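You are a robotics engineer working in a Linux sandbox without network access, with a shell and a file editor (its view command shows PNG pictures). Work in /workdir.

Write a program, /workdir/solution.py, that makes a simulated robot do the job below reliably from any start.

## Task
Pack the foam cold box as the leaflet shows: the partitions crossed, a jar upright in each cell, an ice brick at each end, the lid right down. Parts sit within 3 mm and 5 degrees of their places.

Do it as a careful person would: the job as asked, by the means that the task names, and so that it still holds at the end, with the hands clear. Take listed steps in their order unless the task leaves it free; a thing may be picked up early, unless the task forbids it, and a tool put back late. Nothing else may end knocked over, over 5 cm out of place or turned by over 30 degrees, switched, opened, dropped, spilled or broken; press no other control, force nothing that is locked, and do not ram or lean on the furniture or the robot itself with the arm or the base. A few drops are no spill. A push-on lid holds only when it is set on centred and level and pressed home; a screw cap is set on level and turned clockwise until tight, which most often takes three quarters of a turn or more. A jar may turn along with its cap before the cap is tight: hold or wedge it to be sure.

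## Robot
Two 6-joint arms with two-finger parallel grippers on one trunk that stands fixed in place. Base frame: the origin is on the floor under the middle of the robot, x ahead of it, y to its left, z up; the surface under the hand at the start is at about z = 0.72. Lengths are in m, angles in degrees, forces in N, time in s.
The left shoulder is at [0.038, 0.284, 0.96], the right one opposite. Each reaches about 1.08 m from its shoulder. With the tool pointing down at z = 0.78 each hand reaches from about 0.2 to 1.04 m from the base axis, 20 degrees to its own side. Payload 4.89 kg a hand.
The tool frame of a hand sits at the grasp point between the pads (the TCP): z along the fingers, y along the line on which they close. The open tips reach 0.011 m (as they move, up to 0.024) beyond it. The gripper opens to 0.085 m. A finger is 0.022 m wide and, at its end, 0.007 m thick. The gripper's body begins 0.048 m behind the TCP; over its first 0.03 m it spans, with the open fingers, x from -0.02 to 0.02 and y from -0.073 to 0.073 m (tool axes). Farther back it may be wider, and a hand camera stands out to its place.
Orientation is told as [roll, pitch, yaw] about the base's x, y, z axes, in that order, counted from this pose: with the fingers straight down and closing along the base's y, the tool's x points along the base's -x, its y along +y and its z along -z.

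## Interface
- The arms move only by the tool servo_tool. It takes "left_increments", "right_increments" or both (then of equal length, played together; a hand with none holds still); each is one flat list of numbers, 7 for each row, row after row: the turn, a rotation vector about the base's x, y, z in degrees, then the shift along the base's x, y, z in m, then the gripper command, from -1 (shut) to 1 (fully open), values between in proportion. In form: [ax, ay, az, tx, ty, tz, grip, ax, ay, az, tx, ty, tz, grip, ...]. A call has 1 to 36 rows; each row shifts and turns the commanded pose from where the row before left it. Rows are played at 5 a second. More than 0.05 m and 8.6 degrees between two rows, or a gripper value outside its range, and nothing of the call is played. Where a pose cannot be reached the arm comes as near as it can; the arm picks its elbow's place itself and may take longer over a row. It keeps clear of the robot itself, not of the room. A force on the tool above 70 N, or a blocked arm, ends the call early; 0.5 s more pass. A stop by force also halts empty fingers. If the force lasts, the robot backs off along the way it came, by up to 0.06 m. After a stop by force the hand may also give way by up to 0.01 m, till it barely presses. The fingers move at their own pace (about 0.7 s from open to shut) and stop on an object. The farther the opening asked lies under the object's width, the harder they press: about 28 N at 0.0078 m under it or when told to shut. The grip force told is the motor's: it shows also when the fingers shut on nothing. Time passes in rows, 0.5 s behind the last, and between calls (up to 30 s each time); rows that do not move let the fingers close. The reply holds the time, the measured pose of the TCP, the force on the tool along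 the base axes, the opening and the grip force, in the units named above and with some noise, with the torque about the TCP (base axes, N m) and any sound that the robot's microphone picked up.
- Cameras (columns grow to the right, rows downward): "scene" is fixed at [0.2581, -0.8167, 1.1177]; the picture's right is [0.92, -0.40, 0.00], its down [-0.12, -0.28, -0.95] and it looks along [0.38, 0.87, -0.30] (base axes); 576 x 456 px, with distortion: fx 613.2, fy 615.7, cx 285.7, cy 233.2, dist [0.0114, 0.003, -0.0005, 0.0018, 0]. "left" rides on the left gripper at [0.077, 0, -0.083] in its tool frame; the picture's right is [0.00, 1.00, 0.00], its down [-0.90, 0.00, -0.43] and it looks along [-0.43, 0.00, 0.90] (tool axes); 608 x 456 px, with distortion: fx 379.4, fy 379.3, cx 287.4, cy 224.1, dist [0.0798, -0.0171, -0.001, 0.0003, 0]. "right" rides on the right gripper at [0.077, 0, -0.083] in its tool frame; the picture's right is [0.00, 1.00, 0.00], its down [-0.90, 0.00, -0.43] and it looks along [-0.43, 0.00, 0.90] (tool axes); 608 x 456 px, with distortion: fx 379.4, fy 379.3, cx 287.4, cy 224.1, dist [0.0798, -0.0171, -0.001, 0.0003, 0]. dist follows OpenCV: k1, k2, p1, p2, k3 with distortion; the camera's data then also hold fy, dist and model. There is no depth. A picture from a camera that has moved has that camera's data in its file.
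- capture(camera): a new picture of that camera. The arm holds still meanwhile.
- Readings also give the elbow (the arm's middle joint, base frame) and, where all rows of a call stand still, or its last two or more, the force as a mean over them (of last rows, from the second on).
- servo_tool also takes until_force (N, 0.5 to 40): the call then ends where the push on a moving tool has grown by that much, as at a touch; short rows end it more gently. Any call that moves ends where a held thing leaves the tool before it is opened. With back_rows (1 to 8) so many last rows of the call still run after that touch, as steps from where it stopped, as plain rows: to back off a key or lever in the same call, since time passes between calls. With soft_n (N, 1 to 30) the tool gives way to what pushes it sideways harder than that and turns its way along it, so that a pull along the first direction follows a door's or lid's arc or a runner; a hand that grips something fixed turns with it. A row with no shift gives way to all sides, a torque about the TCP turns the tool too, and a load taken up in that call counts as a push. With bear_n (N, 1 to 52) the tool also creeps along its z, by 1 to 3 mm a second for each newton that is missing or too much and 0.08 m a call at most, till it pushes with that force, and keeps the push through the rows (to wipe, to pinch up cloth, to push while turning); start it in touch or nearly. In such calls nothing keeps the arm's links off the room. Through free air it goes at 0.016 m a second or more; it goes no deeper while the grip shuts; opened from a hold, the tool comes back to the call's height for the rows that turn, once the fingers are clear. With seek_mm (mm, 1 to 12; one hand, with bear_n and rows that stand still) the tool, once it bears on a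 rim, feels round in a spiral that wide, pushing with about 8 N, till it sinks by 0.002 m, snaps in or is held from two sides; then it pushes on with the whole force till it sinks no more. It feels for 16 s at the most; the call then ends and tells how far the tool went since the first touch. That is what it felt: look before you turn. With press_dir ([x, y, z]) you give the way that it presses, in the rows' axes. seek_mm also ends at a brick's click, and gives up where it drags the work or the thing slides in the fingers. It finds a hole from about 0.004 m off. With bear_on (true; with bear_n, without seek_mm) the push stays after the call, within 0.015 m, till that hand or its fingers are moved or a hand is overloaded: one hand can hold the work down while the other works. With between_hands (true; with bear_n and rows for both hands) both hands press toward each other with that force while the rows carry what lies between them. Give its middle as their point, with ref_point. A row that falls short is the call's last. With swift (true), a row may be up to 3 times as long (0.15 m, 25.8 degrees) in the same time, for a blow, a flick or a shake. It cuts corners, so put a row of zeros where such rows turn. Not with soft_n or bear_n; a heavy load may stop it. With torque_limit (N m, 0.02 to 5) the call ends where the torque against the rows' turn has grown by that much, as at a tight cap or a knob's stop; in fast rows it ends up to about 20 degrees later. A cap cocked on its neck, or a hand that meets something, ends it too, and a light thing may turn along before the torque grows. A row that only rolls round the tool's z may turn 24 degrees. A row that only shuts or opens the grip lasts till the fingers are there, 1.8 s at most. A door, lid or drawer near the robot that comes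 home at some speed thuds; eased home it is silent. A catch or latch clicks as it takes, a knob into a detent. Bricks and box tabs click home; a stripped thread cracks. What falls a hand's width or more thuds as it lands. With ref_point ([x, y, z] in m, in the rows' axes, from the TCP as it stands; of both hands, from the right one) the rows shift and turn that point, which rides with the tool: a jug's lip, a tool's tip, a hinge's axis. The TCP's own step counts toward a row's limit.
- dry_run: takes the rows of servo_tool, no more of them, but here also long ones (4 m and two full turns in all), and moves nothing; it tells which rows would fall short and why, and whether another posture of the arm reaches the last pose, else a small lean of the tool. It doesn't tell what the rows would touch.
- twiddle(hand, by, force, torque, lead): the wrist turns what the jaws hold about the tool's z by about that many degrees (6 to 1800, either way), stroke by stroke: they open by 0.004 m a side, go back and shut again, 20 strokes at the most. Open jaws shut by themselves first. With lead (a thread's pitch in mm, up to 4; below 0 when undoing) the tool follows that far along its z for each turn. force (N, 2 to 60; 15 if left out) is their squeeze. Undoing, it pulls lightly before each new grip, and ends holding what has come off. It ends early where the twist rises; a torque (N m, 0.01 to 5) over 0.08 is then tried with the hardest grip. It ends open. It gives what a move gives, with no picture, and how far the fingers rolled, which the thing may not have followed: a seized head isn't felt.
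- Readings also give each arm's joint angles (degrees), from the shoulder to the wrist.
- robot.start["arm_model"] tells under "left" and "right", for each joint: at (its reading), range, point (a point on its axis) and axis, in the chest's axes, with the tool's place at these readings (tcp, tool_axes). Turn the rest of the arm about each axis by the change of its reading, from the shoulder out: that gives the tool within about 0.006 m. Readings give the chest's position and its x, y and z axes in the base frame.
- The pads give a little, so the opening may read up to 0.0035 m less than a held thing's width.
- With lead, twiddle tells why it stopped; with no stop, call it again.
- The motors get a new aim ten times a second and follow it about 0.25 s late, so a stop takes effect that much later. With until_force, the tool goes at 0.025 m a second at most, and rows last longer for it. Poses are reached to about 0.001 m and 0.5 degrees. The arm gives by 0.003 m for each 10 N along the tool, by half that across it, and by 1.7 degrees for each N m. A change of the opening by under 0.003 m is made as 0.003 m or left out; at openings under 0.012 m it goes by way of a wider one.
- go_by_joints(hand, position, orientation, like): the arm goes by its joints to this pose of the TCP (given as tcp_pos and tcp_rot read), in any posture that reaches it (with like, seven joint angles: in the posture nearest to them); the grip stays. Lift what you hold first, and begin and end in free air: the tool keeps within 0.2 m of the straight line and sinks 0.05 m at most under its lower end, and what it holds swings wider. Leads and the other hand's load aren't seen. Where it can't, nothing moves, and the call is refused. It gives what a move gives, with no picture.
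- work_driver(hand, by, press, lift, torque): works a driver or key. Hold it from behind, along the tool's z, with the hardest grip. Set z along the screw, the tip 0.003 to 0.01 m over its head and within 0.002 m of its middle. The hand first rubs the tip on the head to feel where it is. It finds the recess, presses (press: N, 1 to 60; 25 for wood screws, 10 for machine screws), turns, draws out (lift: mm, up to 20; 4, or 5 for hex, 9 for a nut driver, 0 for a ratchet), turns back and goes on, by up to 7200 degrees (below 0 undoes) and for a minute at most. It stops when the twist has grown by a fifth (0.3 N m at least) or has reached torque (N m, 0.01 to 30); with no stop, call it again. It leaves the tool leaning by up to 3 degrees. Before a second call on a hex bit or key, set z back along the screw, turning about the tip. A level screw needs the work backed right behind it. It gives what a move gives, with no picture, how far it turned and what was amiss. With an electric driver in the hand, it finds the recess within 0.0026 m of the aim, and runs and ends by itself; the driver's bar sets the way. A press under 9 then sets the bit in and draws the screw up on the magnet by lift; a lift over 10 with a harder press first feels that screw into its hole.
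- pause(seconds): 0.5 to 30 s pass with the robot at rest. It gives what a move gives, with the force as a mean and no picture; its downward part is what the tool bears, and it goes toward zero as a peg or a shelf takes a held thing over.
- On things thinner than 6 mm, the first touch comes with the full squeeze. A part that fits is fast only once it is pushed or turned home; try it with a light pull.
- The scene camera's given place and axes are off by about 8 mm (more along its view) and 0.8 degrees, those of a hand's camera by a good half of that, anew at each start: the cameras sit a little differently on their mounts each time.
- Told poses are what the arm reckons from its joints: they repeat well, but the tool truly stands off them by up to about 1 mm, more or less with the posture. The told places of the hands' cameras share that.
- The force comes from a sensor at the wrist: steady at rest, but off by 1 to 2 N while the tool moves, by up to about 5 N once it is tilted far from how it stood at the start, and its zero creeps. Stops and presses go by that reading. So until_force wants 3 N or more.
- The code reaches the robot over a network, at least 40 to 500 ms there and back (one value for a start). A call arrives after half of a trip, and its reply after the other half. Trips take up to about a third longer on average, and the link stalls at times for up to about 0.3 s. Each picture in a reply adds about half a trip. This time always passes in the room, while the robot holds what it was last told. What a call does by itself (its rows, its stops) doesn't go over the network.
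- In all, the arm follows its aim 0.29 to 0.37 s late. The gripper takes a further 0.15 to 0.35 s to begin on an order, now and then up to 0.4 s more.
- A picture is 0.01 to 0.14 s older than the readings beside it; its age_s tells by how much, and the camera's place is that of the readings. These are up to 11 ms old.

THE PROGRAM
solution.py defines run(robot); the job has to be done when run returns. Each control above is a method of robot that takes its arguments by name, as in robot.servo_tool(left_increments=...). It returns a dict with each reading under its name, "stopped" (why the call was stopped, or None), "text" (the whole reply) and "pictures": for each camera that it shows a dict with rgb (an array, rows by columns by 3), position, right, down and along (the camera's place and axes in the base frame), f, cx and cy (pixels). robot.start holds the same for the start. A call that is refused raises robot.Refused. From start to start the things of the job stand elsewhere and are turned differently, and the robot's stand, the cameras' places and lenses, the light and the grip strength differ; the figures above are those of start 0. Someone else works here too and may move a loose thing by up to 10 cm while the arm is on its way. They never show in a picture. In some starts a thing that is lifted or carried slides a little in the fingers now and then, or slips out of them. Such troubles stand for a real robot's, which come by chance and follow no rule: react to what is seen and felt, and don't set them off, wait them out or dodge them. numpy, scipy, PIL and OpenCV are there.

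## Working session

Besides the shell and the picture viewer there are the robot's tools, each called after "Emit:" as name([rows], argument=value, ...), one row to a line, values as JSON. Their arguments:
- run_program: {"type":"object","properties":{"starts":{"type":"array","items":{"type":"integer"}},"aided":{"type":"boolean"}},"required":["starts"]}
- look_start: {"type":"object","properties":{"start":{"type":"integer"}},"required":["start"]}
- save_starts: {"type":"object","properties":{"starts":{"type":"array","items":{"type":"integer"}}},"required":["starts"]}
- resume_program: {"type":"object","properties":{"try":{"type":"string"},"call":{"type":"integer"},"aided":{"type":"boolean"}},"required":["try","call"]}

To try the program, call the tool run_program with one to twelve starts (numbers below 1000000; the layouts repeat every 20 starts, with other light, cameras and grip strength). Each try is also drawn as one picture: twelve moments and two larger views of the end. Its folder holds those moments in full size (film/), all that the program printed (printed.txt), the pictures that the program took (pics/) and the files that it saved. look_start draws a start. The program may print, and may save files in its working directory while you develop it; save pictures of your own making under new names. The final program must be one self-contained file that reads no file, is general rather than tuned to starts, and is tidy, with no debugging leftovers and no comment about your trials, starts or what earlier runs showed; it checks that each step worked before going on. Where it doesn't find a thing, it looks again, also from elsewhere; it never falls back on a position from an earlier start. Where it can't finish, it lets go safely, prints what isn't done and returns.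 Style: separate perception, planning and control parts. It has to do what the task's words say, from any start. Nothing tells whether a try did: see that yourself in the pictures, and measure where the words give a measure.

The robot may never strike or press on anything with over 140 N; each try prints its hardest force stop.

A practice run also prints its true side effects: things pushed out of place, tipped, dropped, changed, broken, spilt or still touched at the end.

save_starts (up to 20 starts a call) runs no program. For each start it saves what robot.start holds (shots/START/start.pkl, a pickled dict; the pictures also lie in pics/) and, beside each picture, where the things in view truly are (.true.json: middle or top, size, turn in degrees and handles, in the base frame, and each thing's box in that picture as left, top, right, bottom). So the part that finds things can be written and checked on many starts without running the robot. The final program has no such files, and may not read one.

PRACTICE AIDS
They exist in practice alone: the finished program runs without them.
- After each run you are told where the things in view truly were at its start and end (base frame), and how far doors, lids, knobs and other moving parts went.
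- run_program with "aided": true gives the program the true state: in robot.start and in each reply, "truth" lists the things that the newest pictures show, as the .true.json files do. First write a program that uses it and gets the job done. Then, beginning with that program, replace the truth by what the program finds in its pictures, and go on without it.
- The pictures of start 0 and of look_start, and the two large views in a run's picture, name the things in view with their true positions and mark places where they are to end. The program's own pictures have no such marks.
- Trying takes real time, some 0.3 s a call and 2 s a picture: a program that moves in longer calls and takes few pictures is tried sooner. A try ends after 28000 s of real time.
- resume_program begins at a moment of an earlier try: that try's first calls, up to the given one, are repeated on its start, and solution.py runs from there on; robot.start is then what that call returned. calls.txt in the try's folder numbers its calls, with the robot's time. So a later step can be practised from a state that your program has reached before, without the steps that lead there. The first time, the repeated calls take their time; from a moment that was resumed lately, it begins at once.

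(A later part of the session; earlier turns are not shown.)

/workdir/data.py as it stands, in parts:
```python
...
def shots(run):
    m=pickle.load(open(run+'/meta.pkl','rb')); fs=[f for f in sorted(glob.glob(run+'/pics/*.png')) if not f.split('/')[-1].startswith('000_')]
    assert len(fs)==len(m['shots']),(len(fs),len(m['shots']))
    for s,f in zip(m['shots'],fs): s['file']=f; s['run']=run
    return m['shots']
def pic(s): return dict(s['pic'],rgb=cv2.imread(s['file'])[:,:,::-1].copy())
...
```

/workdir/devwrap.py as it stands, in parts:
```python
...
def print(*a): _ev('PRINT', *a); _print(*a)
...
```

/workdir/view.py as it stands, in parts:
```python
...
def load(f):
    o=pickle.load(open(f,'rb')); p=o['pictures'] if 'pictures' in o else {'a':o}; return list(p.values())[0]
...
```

```bash
cd /workdir && cat src/f_job.py; cat devwrap.py showlog.py
```

```text
# ============================================================================
# The job.
# ============================================================================

STANDING = np.array([0.006, 0.006, 0.0015, 0.1, 0.1, 4.0])
TRACKING = np.array([0.002, 0.002, 0.0005, 0.1, 0.1, 1.0])
TOLERANCE = {SHORT_CARD: 0.003, LONG_CARD: 0.003, JAR: 0.0018, BRICK: 0.0025}


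class Packer:
    def __init__(self, robot):
        self.hands = [Hand(robot, "left"), Hand(robot, "right")]
        self.active = self.hands[0]
        self.box = None
        self.packed = {}    # place: pose in the box's frame
        self.seen = {shape: [] for shape in HANDLING}
        self.sweep = [(hand, np.array([x, y * hand.outward, TABLE + 0.06])) for x, y in SWEEP for hand in self.hands]

    def other(self, hand):
        return self.hands[hand is self.hands[0]]

    def use(self, hand):
        self.other(hand).park()
        self.active = hand
        return hand

    def nearer_hand(self, pose):
        return self.hands[int(pose[1, 3] < self.box[1, 3])]

    # ---- The box

    def hide_contents(self, view):
        for place, pose in self.packed.items():
            if place.shape in (JAR, BRICK):
                points = apply(pose, place.shape.points)
                points[:, 2] = np.maximum(points[:, 2], BOX.top)
                view.hide(apply(self.box, points), margin=2)

    def box_guesses(self, hand):
        if self.box is not None:
            yield self.box
        spots = sorted((spot for owner, spot in self.sweep if owner is hand), key=lambda spot: abs(spot[1]))
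        for spot in spots:
            fits = detect(BOX, hand.look_from(viewpoint(spot, 0.42)), spot, 0.28, leeway=FREE, most=4)
            yield from (facing(upright(*fit.pose[:2, 3], TABLE, yaw_of(fit.pose)), 90)
                        for fit in fits[:2] if fit.support > 0.4)

    def find_box(self, hand):
        """Measures the box from above, searching for it if need be; gives the view and the fit."""
        options = {} if hand.calibrated else dict(leeway=FREE, rises=np.arange(-0.016, 0.017, 0.004), wide=False)
        for guess in self.box_guesses(hand):
            for _ in range(3):
                view = hand.look_from(viewpoint(top_of(BOX, guess), 0.29, wrap(yaw_of(guess) - 90)))
                fit = spot(BOX, view, guess, **options)
                if fit is None:
                    break
                found = upright(*fit.pose[:2, 3], TABLE, yaw_of(fit.pose))
                settled, guess = misplacement(BOX, found, guess) < 0.02, found
                if settled:
                    self.box = found
                    return view, fit
        raise Setback("the box is not to be seen")

    def calibrate(self, hand):
        """Finds how the hand's camera truly sits, from views of the box."""
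        views, fits = ([item] for item in self.find_box(hand))
        hand.mount, box, misfit = calibrate(views, fits)
        for distance, yaw, lean in CALIBRATION_VIEWS[1:]:
            view = hand.look_from(viewpoint(top_of(BOX, box), distance, wrap(yaw_of(box) - 90) + yaw, lean))
            fit = spot(BOX, view, box, FREE, rises=(-0.003, 0, 0.003), wide=False)
            if fit:
                views.append(view)
                fits.append(fit)
                hand.mount, box, misfit = calibrate(views, fits)
        if len(views) < 4 or misfit > 1.2:
            hand.mount = np.eye(4)
            raise Setback(f"the {hand.side} camera's views of the box disagree")
        self.box, hand.calibrated = box, True

    def track_box(self, hand, view):
        """Updates the box's pose from a near view; tells whether it still stands about where it stood."""
        self.hide_contents(view)
        fit = spot(BOX, view, self.box, TRACKING, wide=False)
        if fit is None or misplacement(BOX, fit.pose, self.box) > 0.005:
            self.find_box(hand)
            return False
        self.box = upright(*fit.pose[:2, 3], TABLE, yaw_of(fit.pose))
        return True

    # ---- Finding and taking a part

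    def loose(self, pose):
        return not inside(self.box, pose)

    def survey(self, hand, spot):
        view = self.use(hand).look_from(viewpoint(spot, 0.42))
        for shape, poses in self.seen.items():
            if any(place.shape is shape and place not in self.packed for place in CONTENTS + [LID_PLACE]):
                for fit in detect(shape, view, spot, 0.28, leeway=STANDING):
                    if (self.loose(fit.pose) and convincing(shape, fit, view)
                            and all(apart(fit.pose, pose) > 0.03 for pose in poses)):
                        poses.append(fit.pose)

    def sightings(self, shape):
        """Where such a part may be: first as last seen, then from new looks all over the table."""
        poses = self.seen[shape]
        for stop in [None] + self.sweep:
            if stop:
                self.survey(*stop)
            poses.sort(key=lambda pose: pose[0, 3])
            while poses:
                yield poses.pop(0)

    def measure(self, hand, shape, guess):
        handling = HANDLING[shape]
        for _ in range(3):
            yaw = 0 if shape.round else wrap(yaw_of(guess) - handling.look_turn)
            view = hand.look_from(viewpoint(top_of(shape, guess), handling.distance, yaw, 0 if shape is LID else 10))
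            fit = spot(shape, view, at_height(levelled(guess), shape.rest), STANDING, wanted=self.loose)
            if fit is None:
                return None
            settled, guess = misplacement(shape, fit.pose, guess) < 0.015, levelled(fit.pose)
            if settled:
                return guess
        return None

    def target(self, place, yaw):
        """A place's pose now, turned the way that suits a hand which comes with this yaw."""
        return facing(self.box @ place.pose, np.clip(yaw, -20, 20))

    def choose_lean(self, hand, place, pose):
        target = self.target(place, yaw_of(pose))
        for lean in (0, 10, -10, 18, -18, 26, -26):
            tool = tool_on_part(place.shape, lean)
            if hand.reaches([at_height(pose, CARRY) @ tool, at_height(target, CARRY) @ tool, target @ tool]):
                return lean
        return None

    def grasp(self, hand, shape, pose, lean, approach):
        """Goes down on a part, looking once more on the way, and shuts on it."""
        handling, tool = HANDLING[shape], tool_on_part(shape, lean)
        hand.rise()
        hand.opening = approach
        hand.travel(at_height(pose @ tool, TRAVEL))
        hand.move(upright(z=0.045) @ pose @ tool)
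        fit = refine(shape, pose, hand.look(), (0.0007, 0.002, 0.0007, 0.1, 0.1, 1.0), (5, 3, 2.5, 2.5))
        if fit.support < 0.45 or misplacement(shape, fit.pose, pose) > 0.005:
            raise Setback(f"the {shape.name} is no longer where it was")
        pose = levelled(fit.pose)
        hand.move(upright(z=0.04) @ pose @ tool)
        if hand.lower(pose @ tool, 6) and hand.pose[2, 3] > (pose @ tool)[2, 3] + 0.004:
            raise Setback(f"the fingers met something on the way to the {shape.name}")
        self.shut_on(hand, shape, pose, tool, approach)

    def shut_on(self, hand, shape, pose, tool, approach):
        for _ in range(2):
            hand.set_opening(HANDLING[shape].squeeze)
            if not hand.holds(shape):
                hand.rest(6)
            if hand.holds(shape):
                held = np.linalg.inv(tool)
                held[[0, 2], 3] = relative(hand.pose, pose)[[0, 2], 3]
                hand.load = Load(shape, held, pose)
                return
            hand.set_opening(approach)
        raise Setback(f"the fingers did not get hold of the {shape.name}")

    def take(self, place):
        """Finds a part for this place and lifts it; gives the hand that has it."""
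        shape = place.shape
        for guess in self.sightings(shape):
            hand = self.use(self.nearer_hand(guess))
            pose = self.measure(hand, shape, guess)
            if pose is None:
                continue
            pose = upright(*pose[:3, 3]) if shape.round else facing(pose, 15)
            lean = self.choose_lean(hand, place, pose)
            if lean is None:
                continue
            self.seen[shape].append(pose)
            self.grasp(hand, shape, pose, lean, HANDLING[shape].approach)
            hand.rise()
            return hand
        raise Setback(f"no {shape.name} is to be seen within reach")

    # ---- Packing

    def let_go(self, hand):
        shape, hand.load = hand.load.shape, None
        hand.set_opening(HANDLING[shape].release)

    def put_back(self, hand):
        origin = hand.load.origin
        tool = origin @ np.linalg.inv(hand.load.pose)
        hand.travel(upright(z=CARRY - origin[2, 3]) @ tool)
        hand.lower(upright(z=-0.002) @ tool, 5)
        self.let_go(hand)

    def insert(self, hand, place):
        load = hand.load
        taken_at = yaw_of(load.origin)

        def tool_for(height, shift=(0, 0)):
            target = self.target(place, taken_at) @ upright(*shift)
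            return at_height(target, height) @ np.linalg.inv(load.pose)

        for shift in [(0, 0), (0, 0), (0.0015, 0), (-0.0015, 0), (0, 0.0015), (0, -0.0015)]:
            hand.travel(tool_for(CARRY))
            view = hand.look()
            if load.shape in (JAR, BRICK):
                fit = fit_held(load.shape, view, hand.pose @ load.pose)
                if fit.support < 0.55:
                    raise Setback(f"the {load.shape.name} sits badly in the fingers")
                load.pose = relative(hand.pose, fit.pose)
            hand.hide_load(view)
            if not self.track_box(hand, view):
                continue
            hand.move(tool_for(CARRY - 0.004, shift))
            touched = hand.lower(tool_for(TABLE + FLOOR - 0.006, shift), 6)
            if touched and (hand.pose @ load.pose)[2, 3] < TABLE + FLOOR + 0.022:
                self.seen[load.shape] = [pose for pose in self.seen[load.shape] if pose is not load.origin]
                self.let_go(hand)
                return
        raise Setback(f"the {load.shape.name} does not go in")

    def reseat(self, hand, place):
        """Shifts a part that stands in its cell, but not in the middle of it."""
        shape = place.shape
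        target = self.target(place, 0)
        pose = upright(*(self.box @ self.packed[place])[:2, 3], target[2, 3], yaw_of(target))
        lean = self.choose_lean(hand, place, pose) or 0
        tool = tool_on_part(shape, lean)
        hand.rise()
        hand.opening = HANDLING[shape].release
        hand.travel(at_height(pose @ tool, TRAVEL))
        if hand.lower(pose @ tool, 5):
            hand.move(upright(z=0.001) @ hand.aim)
        self.shut_on(hand, shape, pose, tool, HANDLING[shape].release)
        tool = np.linalg.inv(hand.load.pose)
        hand.move(upright(z=0.003) @ pose @ tool)
        hand.move(upright(z=0.003) @ target @ tool)
        hand.lower(upright(z=-0.005) @ target @ tool, 5)
        self.let_go(hand)

    def inspect(self, hand):
        """Looks into the box from above and aslant; notes what is in it and gives the places that are not right."""
        above, _ = self.find_box(hand)
        aslant = hand.look_from(viewpoint(top_of(BOX, self.box), 0.26, wrap(yaw_of(self.box) - 90) + 40 * hand.outward, 22))
        boxes = [self.box, levelled(refine(BOX, self.box, aslant, TRACKING, (5, 3, 2.5, 2.5)).pose)]
        covered = any(place.shape is JAR for place in self.packed)
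        wrong = []
        for place in CONTENTS:
            shape = place.shape
            if covered and shape in (SHORT_CARD, LONG_CARD):
                continue
            fits = [fit_packed(shape, view, box @ place.pose) for view, box in zip((above, aslant), boxes)]
            self.packed.pop(place, None)
            if fits[0]:
                self.packed[place] = relative(self.box, fits[0].pose)
            errors = [misplacement(shape, fit.pose, box @ place.pose) if fit else np.inf for fit, box in zip(fits, boxes)]
            if errors[0] > TOLERANCE[shape] or errors[1] > TOLERANCE[shape] + 0.0015:
                wrong.append(place)
        return wrong

    def pack_next(self):
        """Does one more step of the packing; tells whether the box was full and in order already."""
        wrong = self.inspect(self.use(self.active))
        if not wrong:
            return True
        if wrong[0] in self.packed:
            self.reseat(self.active, wrong[0])
        else:
            self.insert(self.take(wrong[0]), wrong[0])
        return False

    # ---- The lid

    def box_unmoved(self, hand):
        """Has the free hand look at the box under the hovering lid."""
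        watcher = self.other(hand)
        yaw = wrap(yaw_of(self.box), 90 * hand.outward)
        view = watcher.look_from(viewpoint(top_of(BOX, self.box), 0.42, yaw, 35))
        view.hide(apply(hand.pose @ hand.load.pose, LID.points))
        self.hide_contents(view)
        fit = refine(BOX, self.box, view, TRACKING, (5, 3, 2.5, 2.5))
        return fit.weakest > 0.4 and misplacement(BOX, fit.pose, self.box) < 0.005

    def set_lid_on(self):
        sighting = next(self.sightings(LID), None)
        if sighting is None:
            raise Setback("the lid is not to be seen")
        self.seen[LID].append(sighting)
        self.find_box(self.use(self.nearer_hand(sighting)))
        hand = self.take(LID_PLACE)
        origin, tool = hand.load.origin, np.linalg.inv(hand.load.pose)
        beside = upright(min(origin[0, 3], self.box[0, 3]), origin[1, 3], CARRY, yaw_of(origin))
        for _ in range(3):
            hand.travel(beside @ tool)
            target = self.target(LID_PLACE, yaw_of(origin))
            hand.travel(at_height(target, CARRY + 0.04) @ tool)
            if self.box_unmoved(hand):
                hand.move(at_height(target, CARRY) @ tool)
                hand.lower(at_height(target, TABLE + BOX.top + 0.001) @ tool, 4)
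                self.let_go(hand)
                hand.rest(5)
                hand.lower(upright(z=-0.02) @ target @ tool, 22)
                return
            hand.travel(beside @ tool)
            self.find_box(self.other(hand))
            self.other(hand).park()
        raise Setback("the box does not stay in its place")

    def lid_error(self, hand):
        view = hand.look_from(viewpoint(top_of(LID, self.box @ LID_PLACE.pose), 0.29, wrap(yaw_of(self.box) - 90)))
        fit = spot(LID, view, self.box @ LID_PLACE.pose, FREE)
        return fit

    def close_box(self):
        self.set_lid_on()
        self.lid_error(self.use(self.active))
        return True

    # ---- The whole

    def persist(self, step, attempts):
        """Repeats a step till it reports its end, making the hands safe after each setback."""
        for _ in range(attempts):
            try:
                if step():
                    return True
            except Setback as setback:
                print(f"Setback: {setback}.")
                self.make_safe()
        return False

    def make_safe(self):
        for hand in self.hands:
            if hand.load:
                self.put_back(hand)
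            hand.rise()

    def prepare(self):
        for hand in reversed(self.hands):
            if not hand.calibrated:
                self.calibrate(self.use(hand))
        return True

    def run(self):
        if not self.persist(self.prepare, 4):
            print("Not done: the box was not found, nothing is packed.")
        elif not self.persist(self.pack_next, 24):
            print("Not done: the box is not fully packed and the lid is not on.")
        elif not self.persist(self.close_box, 5):
            print("Not done: the box is packed, but the lid is not right down.")
        else:
            print("Done: the box is packed and the lid is down.")
        for hand in self.hands:
            hand.park()


def run(robot):
    Packer(robot).run()


# ---- development logging only
import pickle, traceback, time as _time
_LOG, _SHOTS, _EV = [], [], []
_NAMES = {'foam cold box': BOX, 'foam lid': LID, 'short partition': SHORT_CARD, 'long partition': LONG_CARD, 'crab roe jar': JAR, 'blue ice brick': BRICK}
_T = [None]
_stack = lambda: '/'.join(f.name for f in traceback.extract_stack()[:-2] if f.filename == traceback.extract_stack()[-1].filename and f.name not in ('run', 'persist', '_w', '_play', '_look', '<genexpr>', '<listcomp>', 'travel'))
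def _err(shape, pose):
    best = None
    for t in _T[0] or []:
        if _NAMES.get(t['name']) is shape:
            c = t['centre']; T = upright(c[0], c[1], c[2] - t['size'][2] / 2, t['yaw'] + (90 if shape is BRICK else 0))
            d = relative(T, pose) if not shape.round else relative(upright(*T[:3, 3]), pose)
            e = [round(float(x), 1) for x in (*d[:3, 3] * 1000, 0 if shape.round else wrap(yaw_of(d)))]
            if best is None or np.hypot(*e[:2]) < np.hypot(*best[:2]): best = e
    return best
def _ev(*a): _EV.append((len(_LOG), len(_SHOTS) - 1, ' '.join(str(x) for x in a)))
def _fit(shape, f): return 'None' if f is None else 'v%.2f s%.2f w%.2f err %s' % (f.visible, f.support, f.weakest, _err(shape, f.pose))
def _wrap(name, fn):
    real = globals()[name]
    def _w(*a, **k):
        r = real(*a, **k); fn(r, *a, **k); return r
    globals()[name] = _w
_wrap('spot', lambda r, shape, *a, **k: _ev('spot', _stack(), shape.name, _fit(shape, r)))
_wrap('fit_held', lambda r, shape, *a, **k: _ev('held', shape.name, _fit(shape, r), 'tilt %.1f' % tilt_of(r.pose)))
_wrap('fit_packed', lambda r, shape, view, pose: r and _ev('packed', shape.name, _fit(shape, r), 'off %.1f' % (1000 * misplacement(shape, r.pose, pose))))
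_wrap('calibrate', lambda r, v, f: _ev('calib', len(v), (r[0][:3, 3] * 1000).round(1), _err(BOX, r[1]), 'rms %.2f' % r[2]))
def _refine(r, shape, *a, **k):
    caller = traceback.extract_stack()[-3].name
    if hasattr(Packer, caller): _ev('refine', caller, shape.name, _fit(shape, r))
_wrap('refine', _refine)
_print = print
def print(*a): _ev('PRINT', *a); _print(*a)
class _Robot:
    def __init__(s, r): s.r = r; s.start = r.start; s.Refused = r.Refused; s.hands = {}; _T[0] = r.start.get('truth'); s.n = 0
    def servo_tool(s, **k):
        o = s.r.servo_tool(**k); _T[0] = o.get('truth'); s.n += 1
        side = 'left' if 'left_increments' in k else 'right'; inc = np.reshape(k[side + '_increments'], (-1, 7))
        _LOG.append(dict(side=side, tag=_stack(), n=s.n, w=(inc[0, 6] + 1) / 2 * .085, kw={a: b for a, b in k.items() if 'incr' not in a}, o=o)); return o
    def dry_run(s, **k):
        o = s.r.dry_run(**k); s.n += 1
        if 'fall short' in o['text']: _ev('dry', o['text'][:150])
        return o
    def capture(s, camera):
        o = s.r.capture(camera=camera); _T[0] = o.get('truth'); s.n += 1
        p = dict(o['pictures'][camera]); p.pop('rgb'); h = s.hands[camera]
        _SHOTS.append(dict(name=_stack(), side=camera, pic=p, truth=_T[0], tcp=h.pose, w=h.width, mount=h.mount, call=len(_LOG), n=s.n, box=s.packer.box,
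                           load=h.load and (h.load.shape.name, h.load.pose))); return o
def run(robot):
    r = _Robot(robot); r.packer = p = Packer(r); r.hands = {h.side: h for h in p.hands}
    try: p.run()
    except Exception: _ev('CRASH', traceback.format_exc()); raise
    finally: pickle.dump(dict(log=_LOG, shots=_SHOTS, ev=_EV), open('meta.pkl', 'wb'))
import pickle,sys,re,numpy as np
def show(run,a=0,b=9999,pat='',calls=True):
    m=pickle.load(open(run+'/meta.pkl','rb')); prev={}; ev=m.get('ev',[])
    def out(s):
        if re.search(pat,s): print(s)
    for i,l in enumerate(m['log']+[None]):
        if a<=i<b:
            for c,k,t in ev:
                if c==i: out('   [%d] %s'%(k,t))
        if l is None: break
        o=l['o']; s=l['side']
        cur={(t['name'][:9],tuple(t['centre']),t.get('yaw'),t.get('tilt')) for t in o.get('truth',[]) if t['name'].split()[-1] in('box','partition','jar','brick','lid')}
        ch=[c for c in cur if c not in prev]
        for c in cur: prev[c]=1
        if a<=i<b and calls:
            out(' '.join(str(x) for x in (i,s[0],l['tag'][-34:],o[s+'_tcp_pos'],'Fz',o[s+'_ft_force'][2],'w',o[s+'_gripper_width'],o[s+'_gripper_force'],(o['stopped'] or '')[28:58],ch if i else '')))
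if __name__=='__main__': show(sys.argv[1],int(sys.argv[2]),int(sys.argv[3]),*sys.argv[4:5])
```

```bash
cd /workdir && python3 showlog.py runs/007_start29 0 9999 '^   \[' | cut -c1-170 | head -150; ls runs/007_start29
```

```text
   [1] spot prepare/calibrate/find_box box v1.00 s0.89 w0.84 err [-4.1, 4.7, 0.0, 0.3]
   [1] calib 1 [-0.  0. -0.] [-3.8, 4.4, 0.0, 0.3] rms 0.06
   [2] spot prepare/calibrate box v0.92 s0.82 w0.80 err [-4.6, -2.5, 0.6, 0.3]
   [2] calib 2 [-3.6 -3.5 -1.7] [0.5, 0.2, 0.0, 0.2] rms 0.15
   [3] spot prepare/calibrate box v0.99 s0.72 w0.63 err [0.1, -0.1, 0.4, 0.2]
   [3] calib 3 [-4.4 -4.4 -1.5] [0.4, 0.3, 0.0, 0.4] rms 0.20
   [4] spot prepare/calibrate box v0.95 s0.82 w0.81 err [0.4, 0.1, -0.1, 0.3]
   [4] calib 4 [-4.4 -4.5 -1.6] [0.4, 0.2, 0.0, 0.4] rms 0.18
   [5] spot prepare/calibrate box v1.00 s0.86 w0.83 err [0.5, 0.5, -0.4, 0.4]
   [5] calib 5 [-4.3 -4.5 -1.7] [0.4, 0.2, 0.0, 0.4] rms 0.21
   [6] spot prepare/calibrate/find_box box v1.00 s0.79 w0.73 err [1.4, -1.7, -0.8, 0.8]
   [6] calib 1 [-0.   0.1 -0.5] [1.1, -0.2, 0.0, 0.8] rms 0.20
   [7] spot prepare/calibrate box v0.92 s0.80 w0.74 err [0.9, 0.7, 0.4, 0.9]
   [7] calib 2 [ 1.  -0.1 -0.4] [0.0, 0.0, 0.0, 0.8] rms 0.17
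   [8] spot prepare/calibrate box v0.90 s0.69 w0.60 err [0.3, 0.4, -0.1, 0.8]
   [8] calib 3 [ 1.4 -0.7 -0.7] [0.2, 0.0, 0.0, 0.8] rms 0.20
   [9] spot prepare/calibrate box v0.92 s0.81 w0.79 err [-0.3, -0.5, 0.4, 0.7]
   [9] calib 4 [ 1.5 -1.  -0.7] [0.0, -0.0, 0.0, 0.7] rms 0.19
   [10] spot prepare/calibrate box v1.00 s0.81 w0.80 err [-0.1, -0.3, 0.4, 0.7]
   [10] calib 5 [ 1.1 -1.2 -0.6] [0.0, -0.1, 0.0, 0.7] rms 0.22
   [11] spot pack_next/inspect/find_box box v1.00 s0.81 w0.76 err [0.1, -0.1, -0.1, 0.8]
   [12] refine inspect box v0.89 s0.81 w0.73 err [0.1, 0.1, 0.2, 0.7]
   [14] spot pack_next/take/measure short partition v1.00 s0.94 w0.93 err [-0.9, -0.0, 0.0, 0.6]
   [15] refine grasp short partition v1.00 s0.86 w0.66 err [-0.7, -0.4, 0.1, 0.5]
   [16] spot pack_next/insert/track_box box v0.81 s0.81 w0.80 err [0.1, 0.4, 0.4, 0.7]
   [17] spot pack_next/inspect/find_box box v1.00 s0.81 w0.75 err [0.1, 0.2, -0.1, 0.8]
   [18] refine inspect box v0.89 s0.83 w0.76 err [0.1, 0.1, 0.4, 0.8]
   [18] packed short partition v1.00 s1.00 w1.00 err [-0.4, -0.4, 0.0, -0.2] off 0.5
   [18] packed short partition v1.00 s0.94 w0.93 err [-0.4, 0.5, 0.4, 0.2] off 0.9
   [19] spot pack_next/take/measure long partition v1.00 s0.98 w0.98 err [-0.6, -0.1, -0.0, 0.6]
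   [20] refine grasp long partition v1.00 s0.70 w0.52 err [-0.5, -0.6, 0.1, 0.4]
   [21] spot pack_next/insert/track_box box v0.50 s0.95 w0.92 err [0.5, -0.1, 0.4, 0.8]
   [22] spot pack_next/inspect/find_box box v1.00 s0.80 w0.75 err [0.2, -0.0, -0.1, 0.8]
   [23] refine inspect box v0.88 s0.82 w0.75 err [0.2, 0.1, 0.4, 0.7]
   [23] packed short partition v1.00 s0.87 w0.86 err [0.3, 0.2, -0.0, -0.3] off 0.3
   [23] packed short partition v1.00 s0.77 w0.77 err [-0.5, 0.4, 0.4, 0.0] off 0.6
   [23] packed long partition v1.00 s0.97 w0.97 err [-1.0, -0.1, -0.0, 0.3] off 0.9
   [23] packed long partition v1.00 s0.88 w0.88 err [-0.8, -0.2, 0.4, 0.6] off 0.7
   [26] spot pack_next/take/measure jar v1.00 s0.95 w0.92 err [0.3, -0.2, 0.5, 0.0]
   [26] dry right hand would fall short: row 2 (row 2: joint 3 at its end (1 is at the shoulder); short by 0.005 m and 0.0 degrees; another posture of the arm rea
   [27] refine grasp jar v1.00 s0.94 w0.91 err [0.1, -0.3, 0.5, 0.0]
   [28] held jar v0.64 s1.00 w1.00 err [-1.4, 0.4, 0.5, 0.0] tilt 0.2
   [28] spot pack_next/insert/track_box box v0.43 s0.81 w0.69 err [0.2, 0.0, -0.1, 0.4]
   [29] spot pack_next/inspect/find_box box v1.00 s0.87 w0.80 err [0.3, 0.5, -0.0, 0.4]
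   [30] refine inspect box v0.90 s0.87 w0.86 err [0.6, 0.4, 0.0, 0.4]
   [30] packed short partition v1.00 s0.93 w0.93 err [-1.0, -1.2, 0.0, -0.4] off 1.8
   [30] packed short partition v1.00 s0.83 w0.83 err [-9.2, -3.2, 0.0, -0.3] off 9.7
   [30] packed long partition v1.00 s0.78 w0.77 err [-0.1, 0.8, -0.0, -0.3] off 1.2
   [30] packed long partition v1.00 s0.69 w0.68 err [0.9, 1.0, 0.0, 0.3] off 1.5
   [30] packed jar v1.00 s0.89 w0.86 err [0.3, 0.5, -0.0, 0.0] off 0.7
   [30] packed jar v1.00 s1.00 w1.00 err [0.2, -0.1, 0.0, 0.0] off 0.4
   [30] PRINT Setback: the fingers did not get hold of the short partition.
   [31] spot pack_next/inspect/find_box box v1.00 s0.87 w0.81 err [0.5, 0.5, -0.0, 0.4]
   [32] refine inspect box v0.90 s0.88 w0.87 err [0.2, 0.5, 0.1, 0.4]
   [32] packed jar v1.00 s0.95 w0.92 err [0.4, 0.4, -0.0, 0.0] off 0.7
   [32] packed jar v1.00 s0.98 w0.96 err [0.3, 0.2, 0.1, 0.0] off 0.5
   [33] spot pack_next/take/measure jar v1.00 s1.00 w1.00 err [0.7, -0.3, 0.2, 0.0]
   [34] spot pack_next/take/measure jar v1.00 s0.89 w0.85 err [0.3, 0.1, 0.3, 0.0]
   [35] refine grasp jar v1.00 s0.93 w0.90 err [0.1, -0.3, 0.3, 0.0]
   [36] held jar v0.65 s1.00 w1.00 err [-0.4, 0.3, 1.3, 0.0] tilt 0.0
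   [36] spot pack_next/insert/track_box box v0.59 s0.87 w0.87 err [0.3, 0.4, 0.3, 0.4]
   [37] spot pack_next/inspect/find_box box v1.00 s0.87 w0.81 err [0.6, 0.4, -0.0, 0.4]
   [38] refine inspect box v0.90 s0.83 w0.81 err [0.2, 0.7, 0.0, 0.5]
   [38] packed jar v1.00 s0.89 w0.87 err [0.2, 0.2, 0.0, 0.0] off 0.7
   [38] packed jar v1.00 s0.93 w0.89 err [0.5, 0.3, 0.0, 0.0] off 0.5
   [38] packed jar v1.00 s0.92 w0.92 err [-0.2, 0.4, 0.0, 0.0] off 0.3
   [38] packed jar v1.00 s1.00 w1.00 err [-0.5, 0.5, -0.0, 0.0] off 0.5
   [39] spot pack_next/take/measure jar v1.00 s0.95 w0.92 err [0.1, 0.1, 0.7, 0.0]
   [40] refine grasp jar v1.00 s0.96 w0.93 err [0.1, -0.4, 0.8, 0.0]
   [41] held jar v0.65 s1.00 w1.00 err [-0.6, 0.0, 0.9, 0.0] tilt 0.2
   [41] spot pack_next/insert/track_box box v0.66 s0.76 w0.71 err [0.2, 0.1, 0.1, 0.4]
   [42] spot pack_next/inspect/find_box box v1.00 s0.85 w0.78 err [0.6, 0.4, -0.0, 0.4]
   [43] refine inspect box v0.90 s0.82 w0.81 err [0.3, 0.5, 0.2, 0.4]
   [43] packed jar v1.00 s0.82 w0.77 err [0.1, 0.2, 0.0, 0.0] off 0.6
   [43] packed jar v1.00 s0.93 w0.90 err [0.4, 0.1, 0.2, 0.0] off 0.5
   [43] packed jar v1.00 s0.89 w0.89 err [-0.3, 0.3, 0.0, 0.0] off 0.2
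   [43] packed jar v1.00 s1.00 w1.00 err [-0.5, 0.7, 0.2, 0.0] off 0.2
   [43] packed jar v1.00 s0.76 w0.66 err [0.6, 1.2, 0.0, 0.0] off 1.3
   [43] packed jar v1.00 s0.87 w0.83 err [-0.5, 0.2, 0.2, 0.0] off 0.7
   [44] spot pack_next/take/measure jar v1.00 s1.00 w1.00 err [0.5, -0.4, 0.3, 0.0]
   [45] spot pack_next/take/measure jar v1.00 s0.96 w0.94 err [0.6, -0.2, 0.2, 0.0]
   [46] refine grasp jar v1.00 s0.94 w0.92 err [0.3, -0.2, 0.3, 0.0]
   [47] held jar v0.65 s1.00 w1.00 err [-0.5, 0.2, 0.1, 0.0] tilt 0.1
   [47] spot pack_next/insert/track_box box v0.66 s0.77 w0.76 err [0.4, 0.3, -0.1, 0.4]
   [48] spot pack_next/inspect/find_box box v1.00 s0.88 w0.82 err [0.4, 0.4, 0.0, 0.4]
   [49] refine inspect box v0.90 s0.79 w0.78 err [0.4, 0.8, 0.1, 0.4]
   [49] packed jar v1.00 s0.87 w0.85 err [0.1, 0.5, -0.0, 0.0] off 0.7
   [49] packed jar v1.00 s0.95 w0.92 err [0.4, 0.2, 0.1, 0.0] off 0.3
   [49] packed jar v1.00 s0.87 w0.84 err [-0.3, -0.5, 0.0, 0.0] off 0.2
   [49] packed jar v1.00 s1.00 w1.00 err [-0.4, -0.5, 0.1, 0.0] off 0.4
   [49] packed jar v1.00 s0.93 w0.90 err [0.5, 1.2, 0.0, 0.0] off 1.2
   [49] packed jar v1.00 s0.83 w0.80 err [-0.5, -0.1, 0.1, 0.0] off 1.0
   [49] packed jar v1.00 s0.83 w0.82 err [1.4, -0.8, 0.0, 0.0] off 3.3
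   [49] packed jar v1.00 s1.00 w1.00 err [0.1, 0.1, 0.1, 0.0] off 1.6
   [50] spot pack_next/inspect/find_box box v1.00 s0.88 w0.83 err [0.6, 0.4, -0.1, 0.4]
   [51] refine inspect box v0.90 s0.79 w0.79 err [0.1, 0.5, 0.0, 0.4]
   [51] packed jar v1.00 s0.87 w0.82 err [0.0, 0.2, 0.0, 0.0] off 0.5
   [51] packed jar v1.00 s0.98 w0.96 err [0.2, 0.3, 0.0, 0.0] off 0.3
   [51] packed jar v1.00 s0.92 w0.89 err [-0.2, -0.9, 0.0, 0.0] off 0.4
   [51] packed jar v1.00 s1.00 w1.00 err [-0.7, -0.1, 0.0, 0.0] off 0.3
   [51] packed jar v1.00 s0.93 w0.91 err [0.6, 0.7, 0.0, 0.0] off 1.1
   [51] packed jar v1.00 s0.85 w0.81 err [-0.7, 0.1, 0.0, 0.0] off 0.9
   [51] packed jar v1.00 s0.81 w0.80 err [1.3, -1.2, 0.0, 0.0] off 1.8
   [51] packed jar v1.00 s0.98 w0.97 err [-0.8, -0.1, 0.0, 0.0] off 1.4
   [52] spot pack_next/inspect/find_box box v1.00 s0.87 w0.81 err [0.2, 0.3, -0.1, 0.4]
   [53] refine inspect box v0.91 s0.79 w0.79 err [0.2, 0.5, -0.0, 0.4]
   [53] packed jar v1.00 s0.84 w0.82 err [-0.3, 0.5, 0.0, 0.0] off 0.5
   [53] packed jar v1.00 s0.98 w0.96 err [-0.1, 0.1, 0.0, 0.0] off 0.1
   [53] packed jar v1.00 s0.92 w0.91 err [-0.7, -0.1, 0.0, 0.0] off 0.2
   [53] packed jar v1.00 s0.97 w0.95 err [-0.7, -0.3, -0.0, 0.0] off 0.3
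   [53] packed jar v1.00 s0.95 w0.92 err [0.6, 1.2, 0.0, 0.0] off 1.8
   [53] packed jar v1.00 s0.71 w0.63 err [-0.8, 0.1, -0.0, 0.0] off 0.3
   [54] spot pack_next/inspect/find_box box v1.00 s0.86 w0.78 err [0.6, 0.4, -0.0, 0.4]
   [55] refine inspect box v0.90 s0.80 w0.79 err [0.2, 0.7, 0.1, 0.4]
   [55] packed jar v1.00 s0.95 w0.95 err [-0.2, 0.1, 0.0, 0.0] off 0.4
   [55] packed jar v1.00 s0.93 w0.88 err [0.1, 0.1, 0.1, 0.0] off 0.0
   [55] packed jar v1.00 s0.89 w0.85 err [-0.4, -0.3, 0.0, 0.0] off 0.2
   [55] packed jar v1.00 s0.95 w0.94 err [-0.4, -0.4, 0.1, 0.0] off 0.3
   [55] packed jar v1.00 s0.93 w0.88 err [0.4, 1.2, 0.0, 0.0] off 0.7
   [55] packed jar v1.00 s0.73 w0.63 err [-1.0, 0.1, 0.1, 0.0] off 1.9
   [56] spot pack_next/take/measure jar None
   [57] spot pack_next/take/measure jar None
   [58] spot pack_next/take/measure jar None
   [59] spot pack_next/take/measure jar None
   [73] PRINT Setback: no jar is to be seen within reach.
   [74] spot pack_next/inspect/find_box box v1.00 s0.83 w0.74 err [0.3, 0.8, -0.0, 0.4]
   [75] refine inspect box v0.90 s0.79 w0.77 err [0.2, 0.6, 0.1, 0.3]
   [75] packed jar v1.00 s0.87 w0.82 err [0.1, 0.5, 0.0, 0.0] off 0.5
   [75] packed jar v1.00 s0.98 w0.96 err [0.0, 0.0, 0.1, 0.0] off 0.1
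   [75] packed jar v1.00 s0.95 w0.94 err [0.0, -0.5, 0.0, 0.0] off 0.3
   [75] packed jar v1.00 s0.95 w0.90 err [-0.5, -0.5, 0.1, 0.0] off 0.4
   [75] packed jar v1.00 s0.95 w0.94 err [1.0, 1.2, 0.0, 0.0] off 0.4
   [75] packed jar v1.00 s0.62 w0.51 err [-1.0, 0.2, 0.1, 0.0] off 1.8
   [89] PRINT Setback: no jar is to be seen within reach.
   [90] spot pack_next/inspect/find_box box v1.00 s0.87 w0.82 err [0.5, 0.5, -0.0, 0.4]
   [91] refine inspect box v0.90 s0.80 w0.78 err [-0.0, 0.6, 0.1, 0.3]
   [91] packed jar v1.00 s0.92 w0.92 err [-0.1, 0.3, 0.0, 0.0] off 0.5
   [91] packed jar v1.00 s0.95 w0.92 err [0.2, 0.4, 0.1, 0.0] off 0.2
   [91] packed jar v1.00 s0.84 w0.82 err [-0.3, -0.6, 0.0, 0.0] off 0.2
   [91] packed jar v1.00 s0.95 w0.91 err [-0.5, -0.2, 0.1, 0.0] off 0.3
   [91] packed jar v1.00 s1.00 w1.00 err [0.9, 1.0, 0.0, 0.0] off 0.5
   [91] packed jar v1.00 s0.77 w0.67 err [-0.6, 1.0, 0.1, 0.0] off 1.2
   [91] packed jar v1.00 s0.62 w0.59 err [-3.2, 7.4, -14.0, 0.0] off 12.8
   [91] PRINT Setback: the fingers did not get hold of the jar.
   [92] spot pack_next/inspect/find_box box v1.00 s0.87 w0.80 err [1.0, 0.4, -0.0, -0.5]
   [93] refine inspect box v0.90 s0.79 w0.78 err [0.7, 0.6, 0.1, -0.5]
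   [93] packed jar v1.00 s0.89 w0.88 err [-0.3, -0.3, 0.0, 0.0] off 0.4
   [93] packed jar v1.00 s0.98 w0.96 err [0.1, -0.3, 0.2, 0.0] off 0.1
   [93] packed jar v1.00 s0.89 w0.88 err [-0.3, -0.1, 0.0, 0.0] off 0.3
   [93] packed jar v1.00 s0.89 w0.80 err [-0.6, 0.1, 0.1, 0.0] off 0.6
calls.txt
film
film.png
meta.pkl
pics
printed.txt
solution.py
```

```bash
cd /workdir && python3 - <<'E'
import pickle
m=pickle.load(open('runs/007_start29/meta.pkl','rb'))
for k in (29,30,31,46,47,48,50,52,54): print(k,m['shots'][k]['call'],m['shots'][k]['name'])
E
```

```text
29 61 pack_next/inspect/find_box/look_from/look
30 62 pack_next/inspect/look_from/look
31 73 pack_next/inspect/find_box/look_from/look
46 108 pack_next/take/grasp/look
47 113 pack_next/insert/look
48 118 pack_next/inspect/find_box/look_from/look
50 128 pack_next/inspect/find_box/look_from/look
52 139 pack_next/inspect/find_box/look_from/look
54 150 pack_next/inspect/find_box/look_from/look
```

```bash
cd /workdir && python3 showlog.py runs/007_start29 62 72 '^\d' | cut -c1-230; echo; python3 showlog.py runs/007_start29 108 152 '^\d' | cut -c1-250
```

```text
62 r pack_next/reseat/move/play [0.7809, 0.0514, 0.8803] Fz 0.4 w 0.018 0.0  []
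63 r pack_next/reseat/lower/play [0.781, 0.0515, 0.8082] Fz 1.4 w 0.018 0.0 d): the force on the tool chan [('long part', (0.781, 0.049, 0.759), -79.0, 0)]
64 r pack_next/reseat/move/play [0.7802, 0.0509, 0.8095] Fz 0.4 w 0.018 0.1  []
65 r seat/shut_on/set_opening/rest/play [0.7802, 0.0509, 0.8096] Fz 0.4 w 0.0 17.0  []
66 r pack_next/reseat/shut_on/rest/play [0.7802, 0.0509, 0.8096] Fz 0.6 w 0.0 17.0  []
67 r seat/shut_on/set_opening/rest/play [0.7802, 0.0509, 0.8096] Fz 0.3 w 0.018 0.1  []
68 r seat/shut_on/set_opening/rest/play [0.7802, 0.0509, 0.8096] Fz 0.2 w 0.0 16.9  []
69 r pack_next/reseat/shut_on/rest/play [0.7802, 0.0509, 0.8096] Fz 0.3 w 0.0 16.7  []
70 r seat/shut_on/set_opening/rest/play [0.7802, 0.0509, 0.8096] Fz 0.3 w 0.018 0.0  []
71 r make_safe/rise/move/play [0.7805, 0.0512, 0.8802] Fz 0.2 w 0.018 0.1  []

108 r pack_next/take/grasp/move/play [0.7181, -0.245, 0.8413] Fz 0.6 w 0.066 0.1  []
109 r pack_next/take/grasp/lower/play [0.7174, -0.2445, 0.8019] Fz 0.2 w 0.066 0.0  []
110 r rasp/shut_on/set_opening/rest/play [0.7175, -0.2446, 0.8021] Fz 2.7 w 0.0468 20.6  [('crab roe ', (0.718, -0.244, 0.76), -89.0, 0)]
111 r pack_next/take/rise/move/play [0.718, -0.2446, 0.9021] Fz -2.2 w 0.0468 20.4  [('crab roe ', (0.718, -0.244, 0.86), -89.0, 0)]
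112 r pack_next/insert/move/play [0.7585, 0.0095, 0.9024] Fz -2.2 w 0.0468 20.3  [('crab roe ', (0.758, 0.009, 0.86), -78.0, 0)]
113 r pack_next/insert/move/play [0.7585, 0.0091, 0.8988] Fz -1.6 w 0.0468 21.0  [('crab roe ', (0.758, 0.009, 0.857), -78.0, 0)]
114 r pack_next/insert/lower/play [0.7593, 0.0093, 0.8121] Fz -1.4 w 0.0468 20.1 d): the force on the tool chan [('crab roe ', (0.759, 0.01, 0.77), -78.0, 0), ('crab roe ', (0.818, 0.022, 0.77), -78.0, 0)]
115 r nsert/let_go/set_opening/rest/play [0.7593, 0.0094, 0.8124] Fz 0.5 w 0.0585 0.1  []
116 r /find_box/look_from/rise/move/play [0.7586, 0.0096, 0.8801] Fz 0.0 w 0.0579 0.0  []
117 r spect/find_box/look_from/move/play [0.7684, 0.0466, 0.9832] Fz -0.3 w 0.0852 0.1  []
118 r k_next/inspect/look_from/move/play [0.7244, 0.0804, 0.941] Fz 1.2 w 0.0852 0.2  []
119 r pack_next/reseat/move/play [0.761, 0.0088, 0.8798] Fz 0.3 w 0.0579 0.2  []
120 r pack_next/reseat/lower/play [0.7611, 0.0088, 0.8117] Fz 0.4 w 0.0579 0.1  []
121 r seat/shut_on/set_opening/rest/play [0.7611, 0.0088, 0.8118] Fz 0.4 w 0.0468 20.8  [('crab roe ', (0.759, 0.009, 0.77), -78.0, 0)]
122 r pack_next/reseat/move/play [0.7619, 0.0086, 0.8146] Fz -2.0 w 0.0468 20.7  [('crab roe ', (0.76, 0.008, 0.773), -78.0, 0)]
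123 r pack_next/reseat/move/play [0.7588, 0.0088, 0.8148] Fz -1.9 w 0.0468 21.1  [('crab roe ', (0.757, 0.009, 0.773), -78.0, 0)]
124 r pack_next/reseat/lower/play [0.7587, 0.0088, 0.8118] Fz 0.5 w 0.0468 21.4 ): the force on the tool chang [('short par', (0.781, 0.05, 0.759), -168.0, 0), ('crab roe ', (0.757, 0.009, 0.77), -78.0, 0)]
125 r eseat/let_go/set_opening/rest/play [0.7587, 0.0089, 0.8118] Fz 0.1 w 0.0585 0.1  []
126 r /find_box/look_from/rise/move/play [0.7587, 0.0087, 0.8801] Fz -0.2 w 0.0585 0.0  []
127 r spect/find_box/look_from/move/play [0.769, 0.0465, 0.9831] Fz -0.3 w 0.0852 0.1  []
128 r k_next/inspect/look_from/move/play [0.7246, 0.0799, 0.9411] Fz 0.8 w 0.0852 0.1  []
129 r pack_next/reseat/move/play [0.7595, 0.0067, 0.8801] Fz 0.4 w 0.0585 0.0  []
130 r pack_next/reseat/move/play [0.7583, 0.0083, 0.8801] Fz -0.1 w 0.0585 0.1  []
131 r pack_next/reseat/lower/play [0.7574, 0.0078, 0.8111] Fz 0.3 w 0.0579 0.0  []
132 r seat/shut_on/set_opening/rest/play [0.7575, 0.0078, 0.8114] Fz 0.3 w 0.0468 20.8  [('crab roe ', (0.757, 0.008, 0.77), -78.0, 0)]
133 r pack_next/reseat/move/play [0.7575, 0.0079, 0.8142] Fz -2.3 w 0.0468 20.3  [('crab roe ', (0.757, 0.008, 0.773), -78.0, 0)]
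134 r pack_next/reseat/move/play [0.7565, 0.0091, 0.8141] Fz -2.0 w 0.0468 20.5  [('crab roe ', (0.756, 0.009, 0.773), -78.0, 0)]
135 r pack_next/reseat/lower/play [0.7565, 0.0093, 0.8113] Fz 0.5 w 0.0468 20.5 ): the force on the tool chang [('crab roe ', (0.756, 0.009, 0.77), -78.0, 0)]
136 r eseat/let_go/set_opening/rest/play [0.7565, 0.0093, 0.8109] Fz -0.9 w 0.0579 0.1  [('crab roe ', (0.757, 0.003, 0.771), -78.0, 2)]
137 r /find_box/look_from/rise/move/play [0.7562, 0.0093, 0.8798] Fz -0.6 w 0.0579 0.0  [('crab roe ', (0.744, 0.078, 0.77), -77.0, 0), ('long part', (0.78, 0.051, 0.759), -79.0, 0), ('short par', (0.78, 0.05, 0.759), -169.0, 1), ('crab roe ', (0.756
138 r spect/find_box/look_from/move/play [0.7672, 0.0467, 0.9824] Fz -0.4 w 0.0852 0.0  []
139 r k_next/inspect/look_from/move/play [0.7238, 0.0803, 0.9405] Fz 0.5 w 0.0852 0.1  []
140 r pack_next/reseat/move/play [0.7446, 0.0787, 0.8801] Fz 0.1 w 0.0579 0.1  []
141 r pack_next/reseat/lower/play [0.7447, 0.0799, 0.8225] Fz 0.5 w 0.0579 0.0 d): the force on the tool chan [('short par', (0.78, 0.05, 0.759), -169.0, 2)]
142 r pack_next/reseat/move/play [0.744, 0.079, 0.8235] Fz -0.1 w 0.0579 0.1  [('long part', (0.78, 0.05, 0.759), -79.0, 0)]
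143 r seat/shut_on/set_opening/rest/play [0.744, 0.0791, 0.8236] Fz 0.1 w 0.0459 21.1  [('crab roe ', (0.744, 0.079, 0.77), -77.0, 0)]
144 r pack_next/reseat/move/play [0.744, 0.0791, 0.826] Fz -2.0 w 0.0459 21.5  [('crab roe ', (0.744, 0.079, 0.772), -77.0, 0)]
145 r pack_next/reseat/move/play [0.7423, 0.078, 0.8265] Fz -1.9 w 0.0459 20.8  [('crab roe ', (0.742, 0.078, 0.773), -77.0, 0)]
146 r pack_next/reseat/lower/play [0.743, 0.0773, 0.8238] Fz 1.1 w 0.0459 20.7 ): the force on the tool chang [('crab roe ', (0.742, 0.077, 0.77), -77.0, 0), ('short par', (0.781, 0.05, 0.759), -169.0, 2)]
147 r eseat/let_go/set_opening/rest/play [0.7429, 0.0775, 0.824] Fz 0.7 w 0.0579 0.0  []
148 r /find_box/look_from/rise/move/play [0.7429, 0.0775, 0.8801] Fz -0.3 w 0.0579 0.1  [('crab roe ', (0.743, 0.077, 0.77), -77.0, 0)]
149 r spect/find_box/look_from/move/play [0.7679, 0.0466, 0.983] Fz -0.6 w 0.0852 0.2  []
150 r k_next/inspect/look_from/move/play [0.7232, 0.08, 0.9412] Fz 0.9 w 0.0852 0.1  []
151 r t/take/measure/look_from/move/play [0.7131, -0.1606, 0.9044] Fz -0.1 w 0.0852 0.1  []
```

```bash
cd /workdir && python3 - <<'E'
import pickle
m=pickle.load(open('runs/007_start29/meta.pkl','rb'))
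for i in (114,120,124,125,131,132,133,134,135,136,137,138,141,146,150):
    o=m['log'][i]['o']
    print(i,o['right_tcp_pos'],o['right_tcp_rot'],o['right_ft_force'],o['right_ft_torque'],[(t['name'][:5],t['centre'],t.get('yaw'),t.get('tilt')) for t in o['truth'] if 'jar' in t['name'] and t['centre'][0]<0.79 and t['centre'][1]>-0.05], o['text'][-120:] if 'ound' in o['text'] else '')
E
ls runs/007_start29/pics | sed -n '45,58p'
```

```text
114 [0.7593, 0.0093, 0.8121] [-0.1, 0.0, 11.3] [-0.3, 0.0, -1.4] [0.0, -0.01, 0.03] [('crab ', [0.759, 0.01, 0.77], -78.0, 0), ('crab ', [0.744, 0.077, 0.77], -78.0, 0)] 
120 [0.7611, 0.0088, 0.8117] [0.1, 0.0, 11.4] [0.0, -0.1, 0.4] [0.01, 0.01, 0.02] [('crab ', [0.759, 0.01, 0.77], -78.0, 0), ('crab ', [0.744, 0.077, 0.77], -78.0, 0)] 
124 [0.7587, 0.0088, 0.8118] [0.1, -0.1, 11.4] [-0.2, -0.3, 0.5] [0.01, 0.01, 0.01] [('crab ', [0.757, 0.009, 0.77], -78.0, 0), ('crab ', [0.744, 0.077, 0.77], -78.0, 0)] 
125 [0.7587, 0.0089, 0.8118] [0.1, -0.1, 11.4] [0.0, 0.0, 0.1] [0.0, 0.02, 0.01] [('crab ', [0.757, 0.009, 0.77], -78.0, 0), ('crab ', [0.744, 0.077, 0.77], -78.0, 0)] 
131 [0.7574, 0.0078, 0.8111] [0.1, 0.0, 11.7] [0.0, 0.1, 0.3] [-0.01, 0.02, 0.01] [('crab ', [0.757, 0.009, 0.77], -78.0, 0), ('crab ', [0.744, 0.077, 0.77], -78.0, 0)] 
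132 [0.7575, 0.0078, 0.8114] [0.1, 0.0, 11.7] [0.1, 0.0, 0.3] [-0.01, 0.02, 0.01] [('crab ', [0.757, 0.008, 0.77], -78.0, 0), ('crab ', [0.744, 0.077, 0.77], -78.0, 0)] 
133 [0.7575, 0.0079, 0.8142] [0.1, 0.0, 11.7] [-0.2, 0.0, -2.3] [0.0, -0.03, 0.0] [('crab ', [0.757, 0.008, 0.773], -78.0, 0), ('crab ', [0.744, 0.077, 0.77], -78.0, 0)] 
134 [0.7565, 0.0091, 0.8141] [0.1, 0.0, 11.7] [0.3, -0.2, -2.0] [0.03, 0.04, -0.02] [('crab ', [0.756, 0.009, 0.773], -78.0, 0), ('crab ', [0.744, 0.077, 0.77], -78.0, 0)] 
135 [0.7565, 0.0093, 0.8113] [0.1, 0.0, 11.7] [0.2, 0.2, 0.5] [0.02, 0.03, 0.02] [('crab ', [0.756, 0.009, 0.77], -78.0, 0), ('crab ', [0.744, 0.077, 0.77], -78.0, 0)] 
136 [0.7565, 0.0093, 0.8109] [0.2, 0.0, 11.7] [-0.2, 0.2, -0.9] [0.05, -0.01, 0.02] [('crab ', [0.757, 0.003, 0.771], -78.0, 2), ('crab ', [0.744, 0.077, 0.77], -78.0, 0)] 
137 [0.7562, 0.0093, 0.8798] [0.1, 0.0, 11.7] [0.1, 0.2, -0.6] [-0.02, 0.02, 0.0] [('crab ', [0.756, 0.014, 0.784], -80.0, 44), ('crab ', [0.744, 0.078, 0.77], -77.0, 0)] 
138 [0.7672, 0.0467, 0.9824] [0.1, 0.0, 11.7] [-0.1, 0.0, -0.4] [0.01, 0.0, -0.02] [('crab ', [0.756, 0.014, 0.784], -80.0, 44), ('crab ', [0.744, 0.078, 0.77], -77.0, 0)] 
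141 [0.7447, 0.0799, 0.8225] [-0.1, 0.0, 11.5] [-0.6, 1.5, 0.5] [0.01, 0.01, -0.02] [('crab ', [0.756, 0.014, 0.784], -80.0, 44), ('crab ', [0.744, 0.078, 0.77], -77.0, 0)] 
146 [0.743, 0.0773, 0.8238] [-0.1, 0.0, 11.5] [-0.5, 0.3, 1.1] [-0.06, -0.03, 0.01] [('crab ', [0.756, 0.014, 0.784], -80.0, 44), ('crab ', [0.742, 0.077, 0.77], -77.0, 0)] 
150 [0.7232, 0.08, 0.9412] [-0.1, -22.2, -28.5] [0.2, -0.8, 0.9] [0.15, 0.06, 0.05] [('crab ', [0.756, 0.014, 0.784], -80.0, 44), ('crab ', [0.743, 0.077, 0.77], -77.0, 0)] 
074_left.json
074_left.png
079_left.json
079_left.png
086_left.json
086_left.png
094_left.json
094_left.png
096_left.json
096_left.png
099_left.json
099_left.png
103_right.json
103_right.png
```

```bash
cd /workdir && cat data.py | head -40; python3 - <<'E'
from data import *
import cv2,numpy as np
S=shots('runs/007_start29')
ims=[pic(S[k])['rgb'] for k in (47,48,49,51,52,53)]
im=np.vstack([np.hstack(ims[:3]),np.hstack(ims[3:])])
cv2.imwrite('tmp/a.png',im[...,::-1])
E
```

```text
import pickle,glob,cv2,numpy as np
def shots(run):
    m=pickle.load(open(run+'/meta.pkl','rb')); fs=[f for f in sorted(glob.glob(run+'/pics/*.png')) if not f.split('/')[-1].startswith('000_')]
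    assert len(fs)==len(m['shots']),(len(fs),len(m['shots']))
    for s,f in zip(m['shots'],fs): s['file']=f; s['run']=run
    return m['shots']
def pic(s): return dict(s['pic'],rgb=cv2.imread(s['file'])[:,:,::-1].copy())
def grid(out,ims,cols):
    h=max(i.shape[0] for i in ims); w=max(i.shape[1] for i in ims)
    ims=[cv2.copyMakeBorder(i,0,h-i.shape[0],0,w-i.shape[1],0) for i in ims]
    while len(ims)%cols: ims.append(ims[0]*0)
    cv2.imwrite(out,np.vstack([np.hstack(ims[i:i+cols]) for i in range(0,len(ims),cols)]))
```

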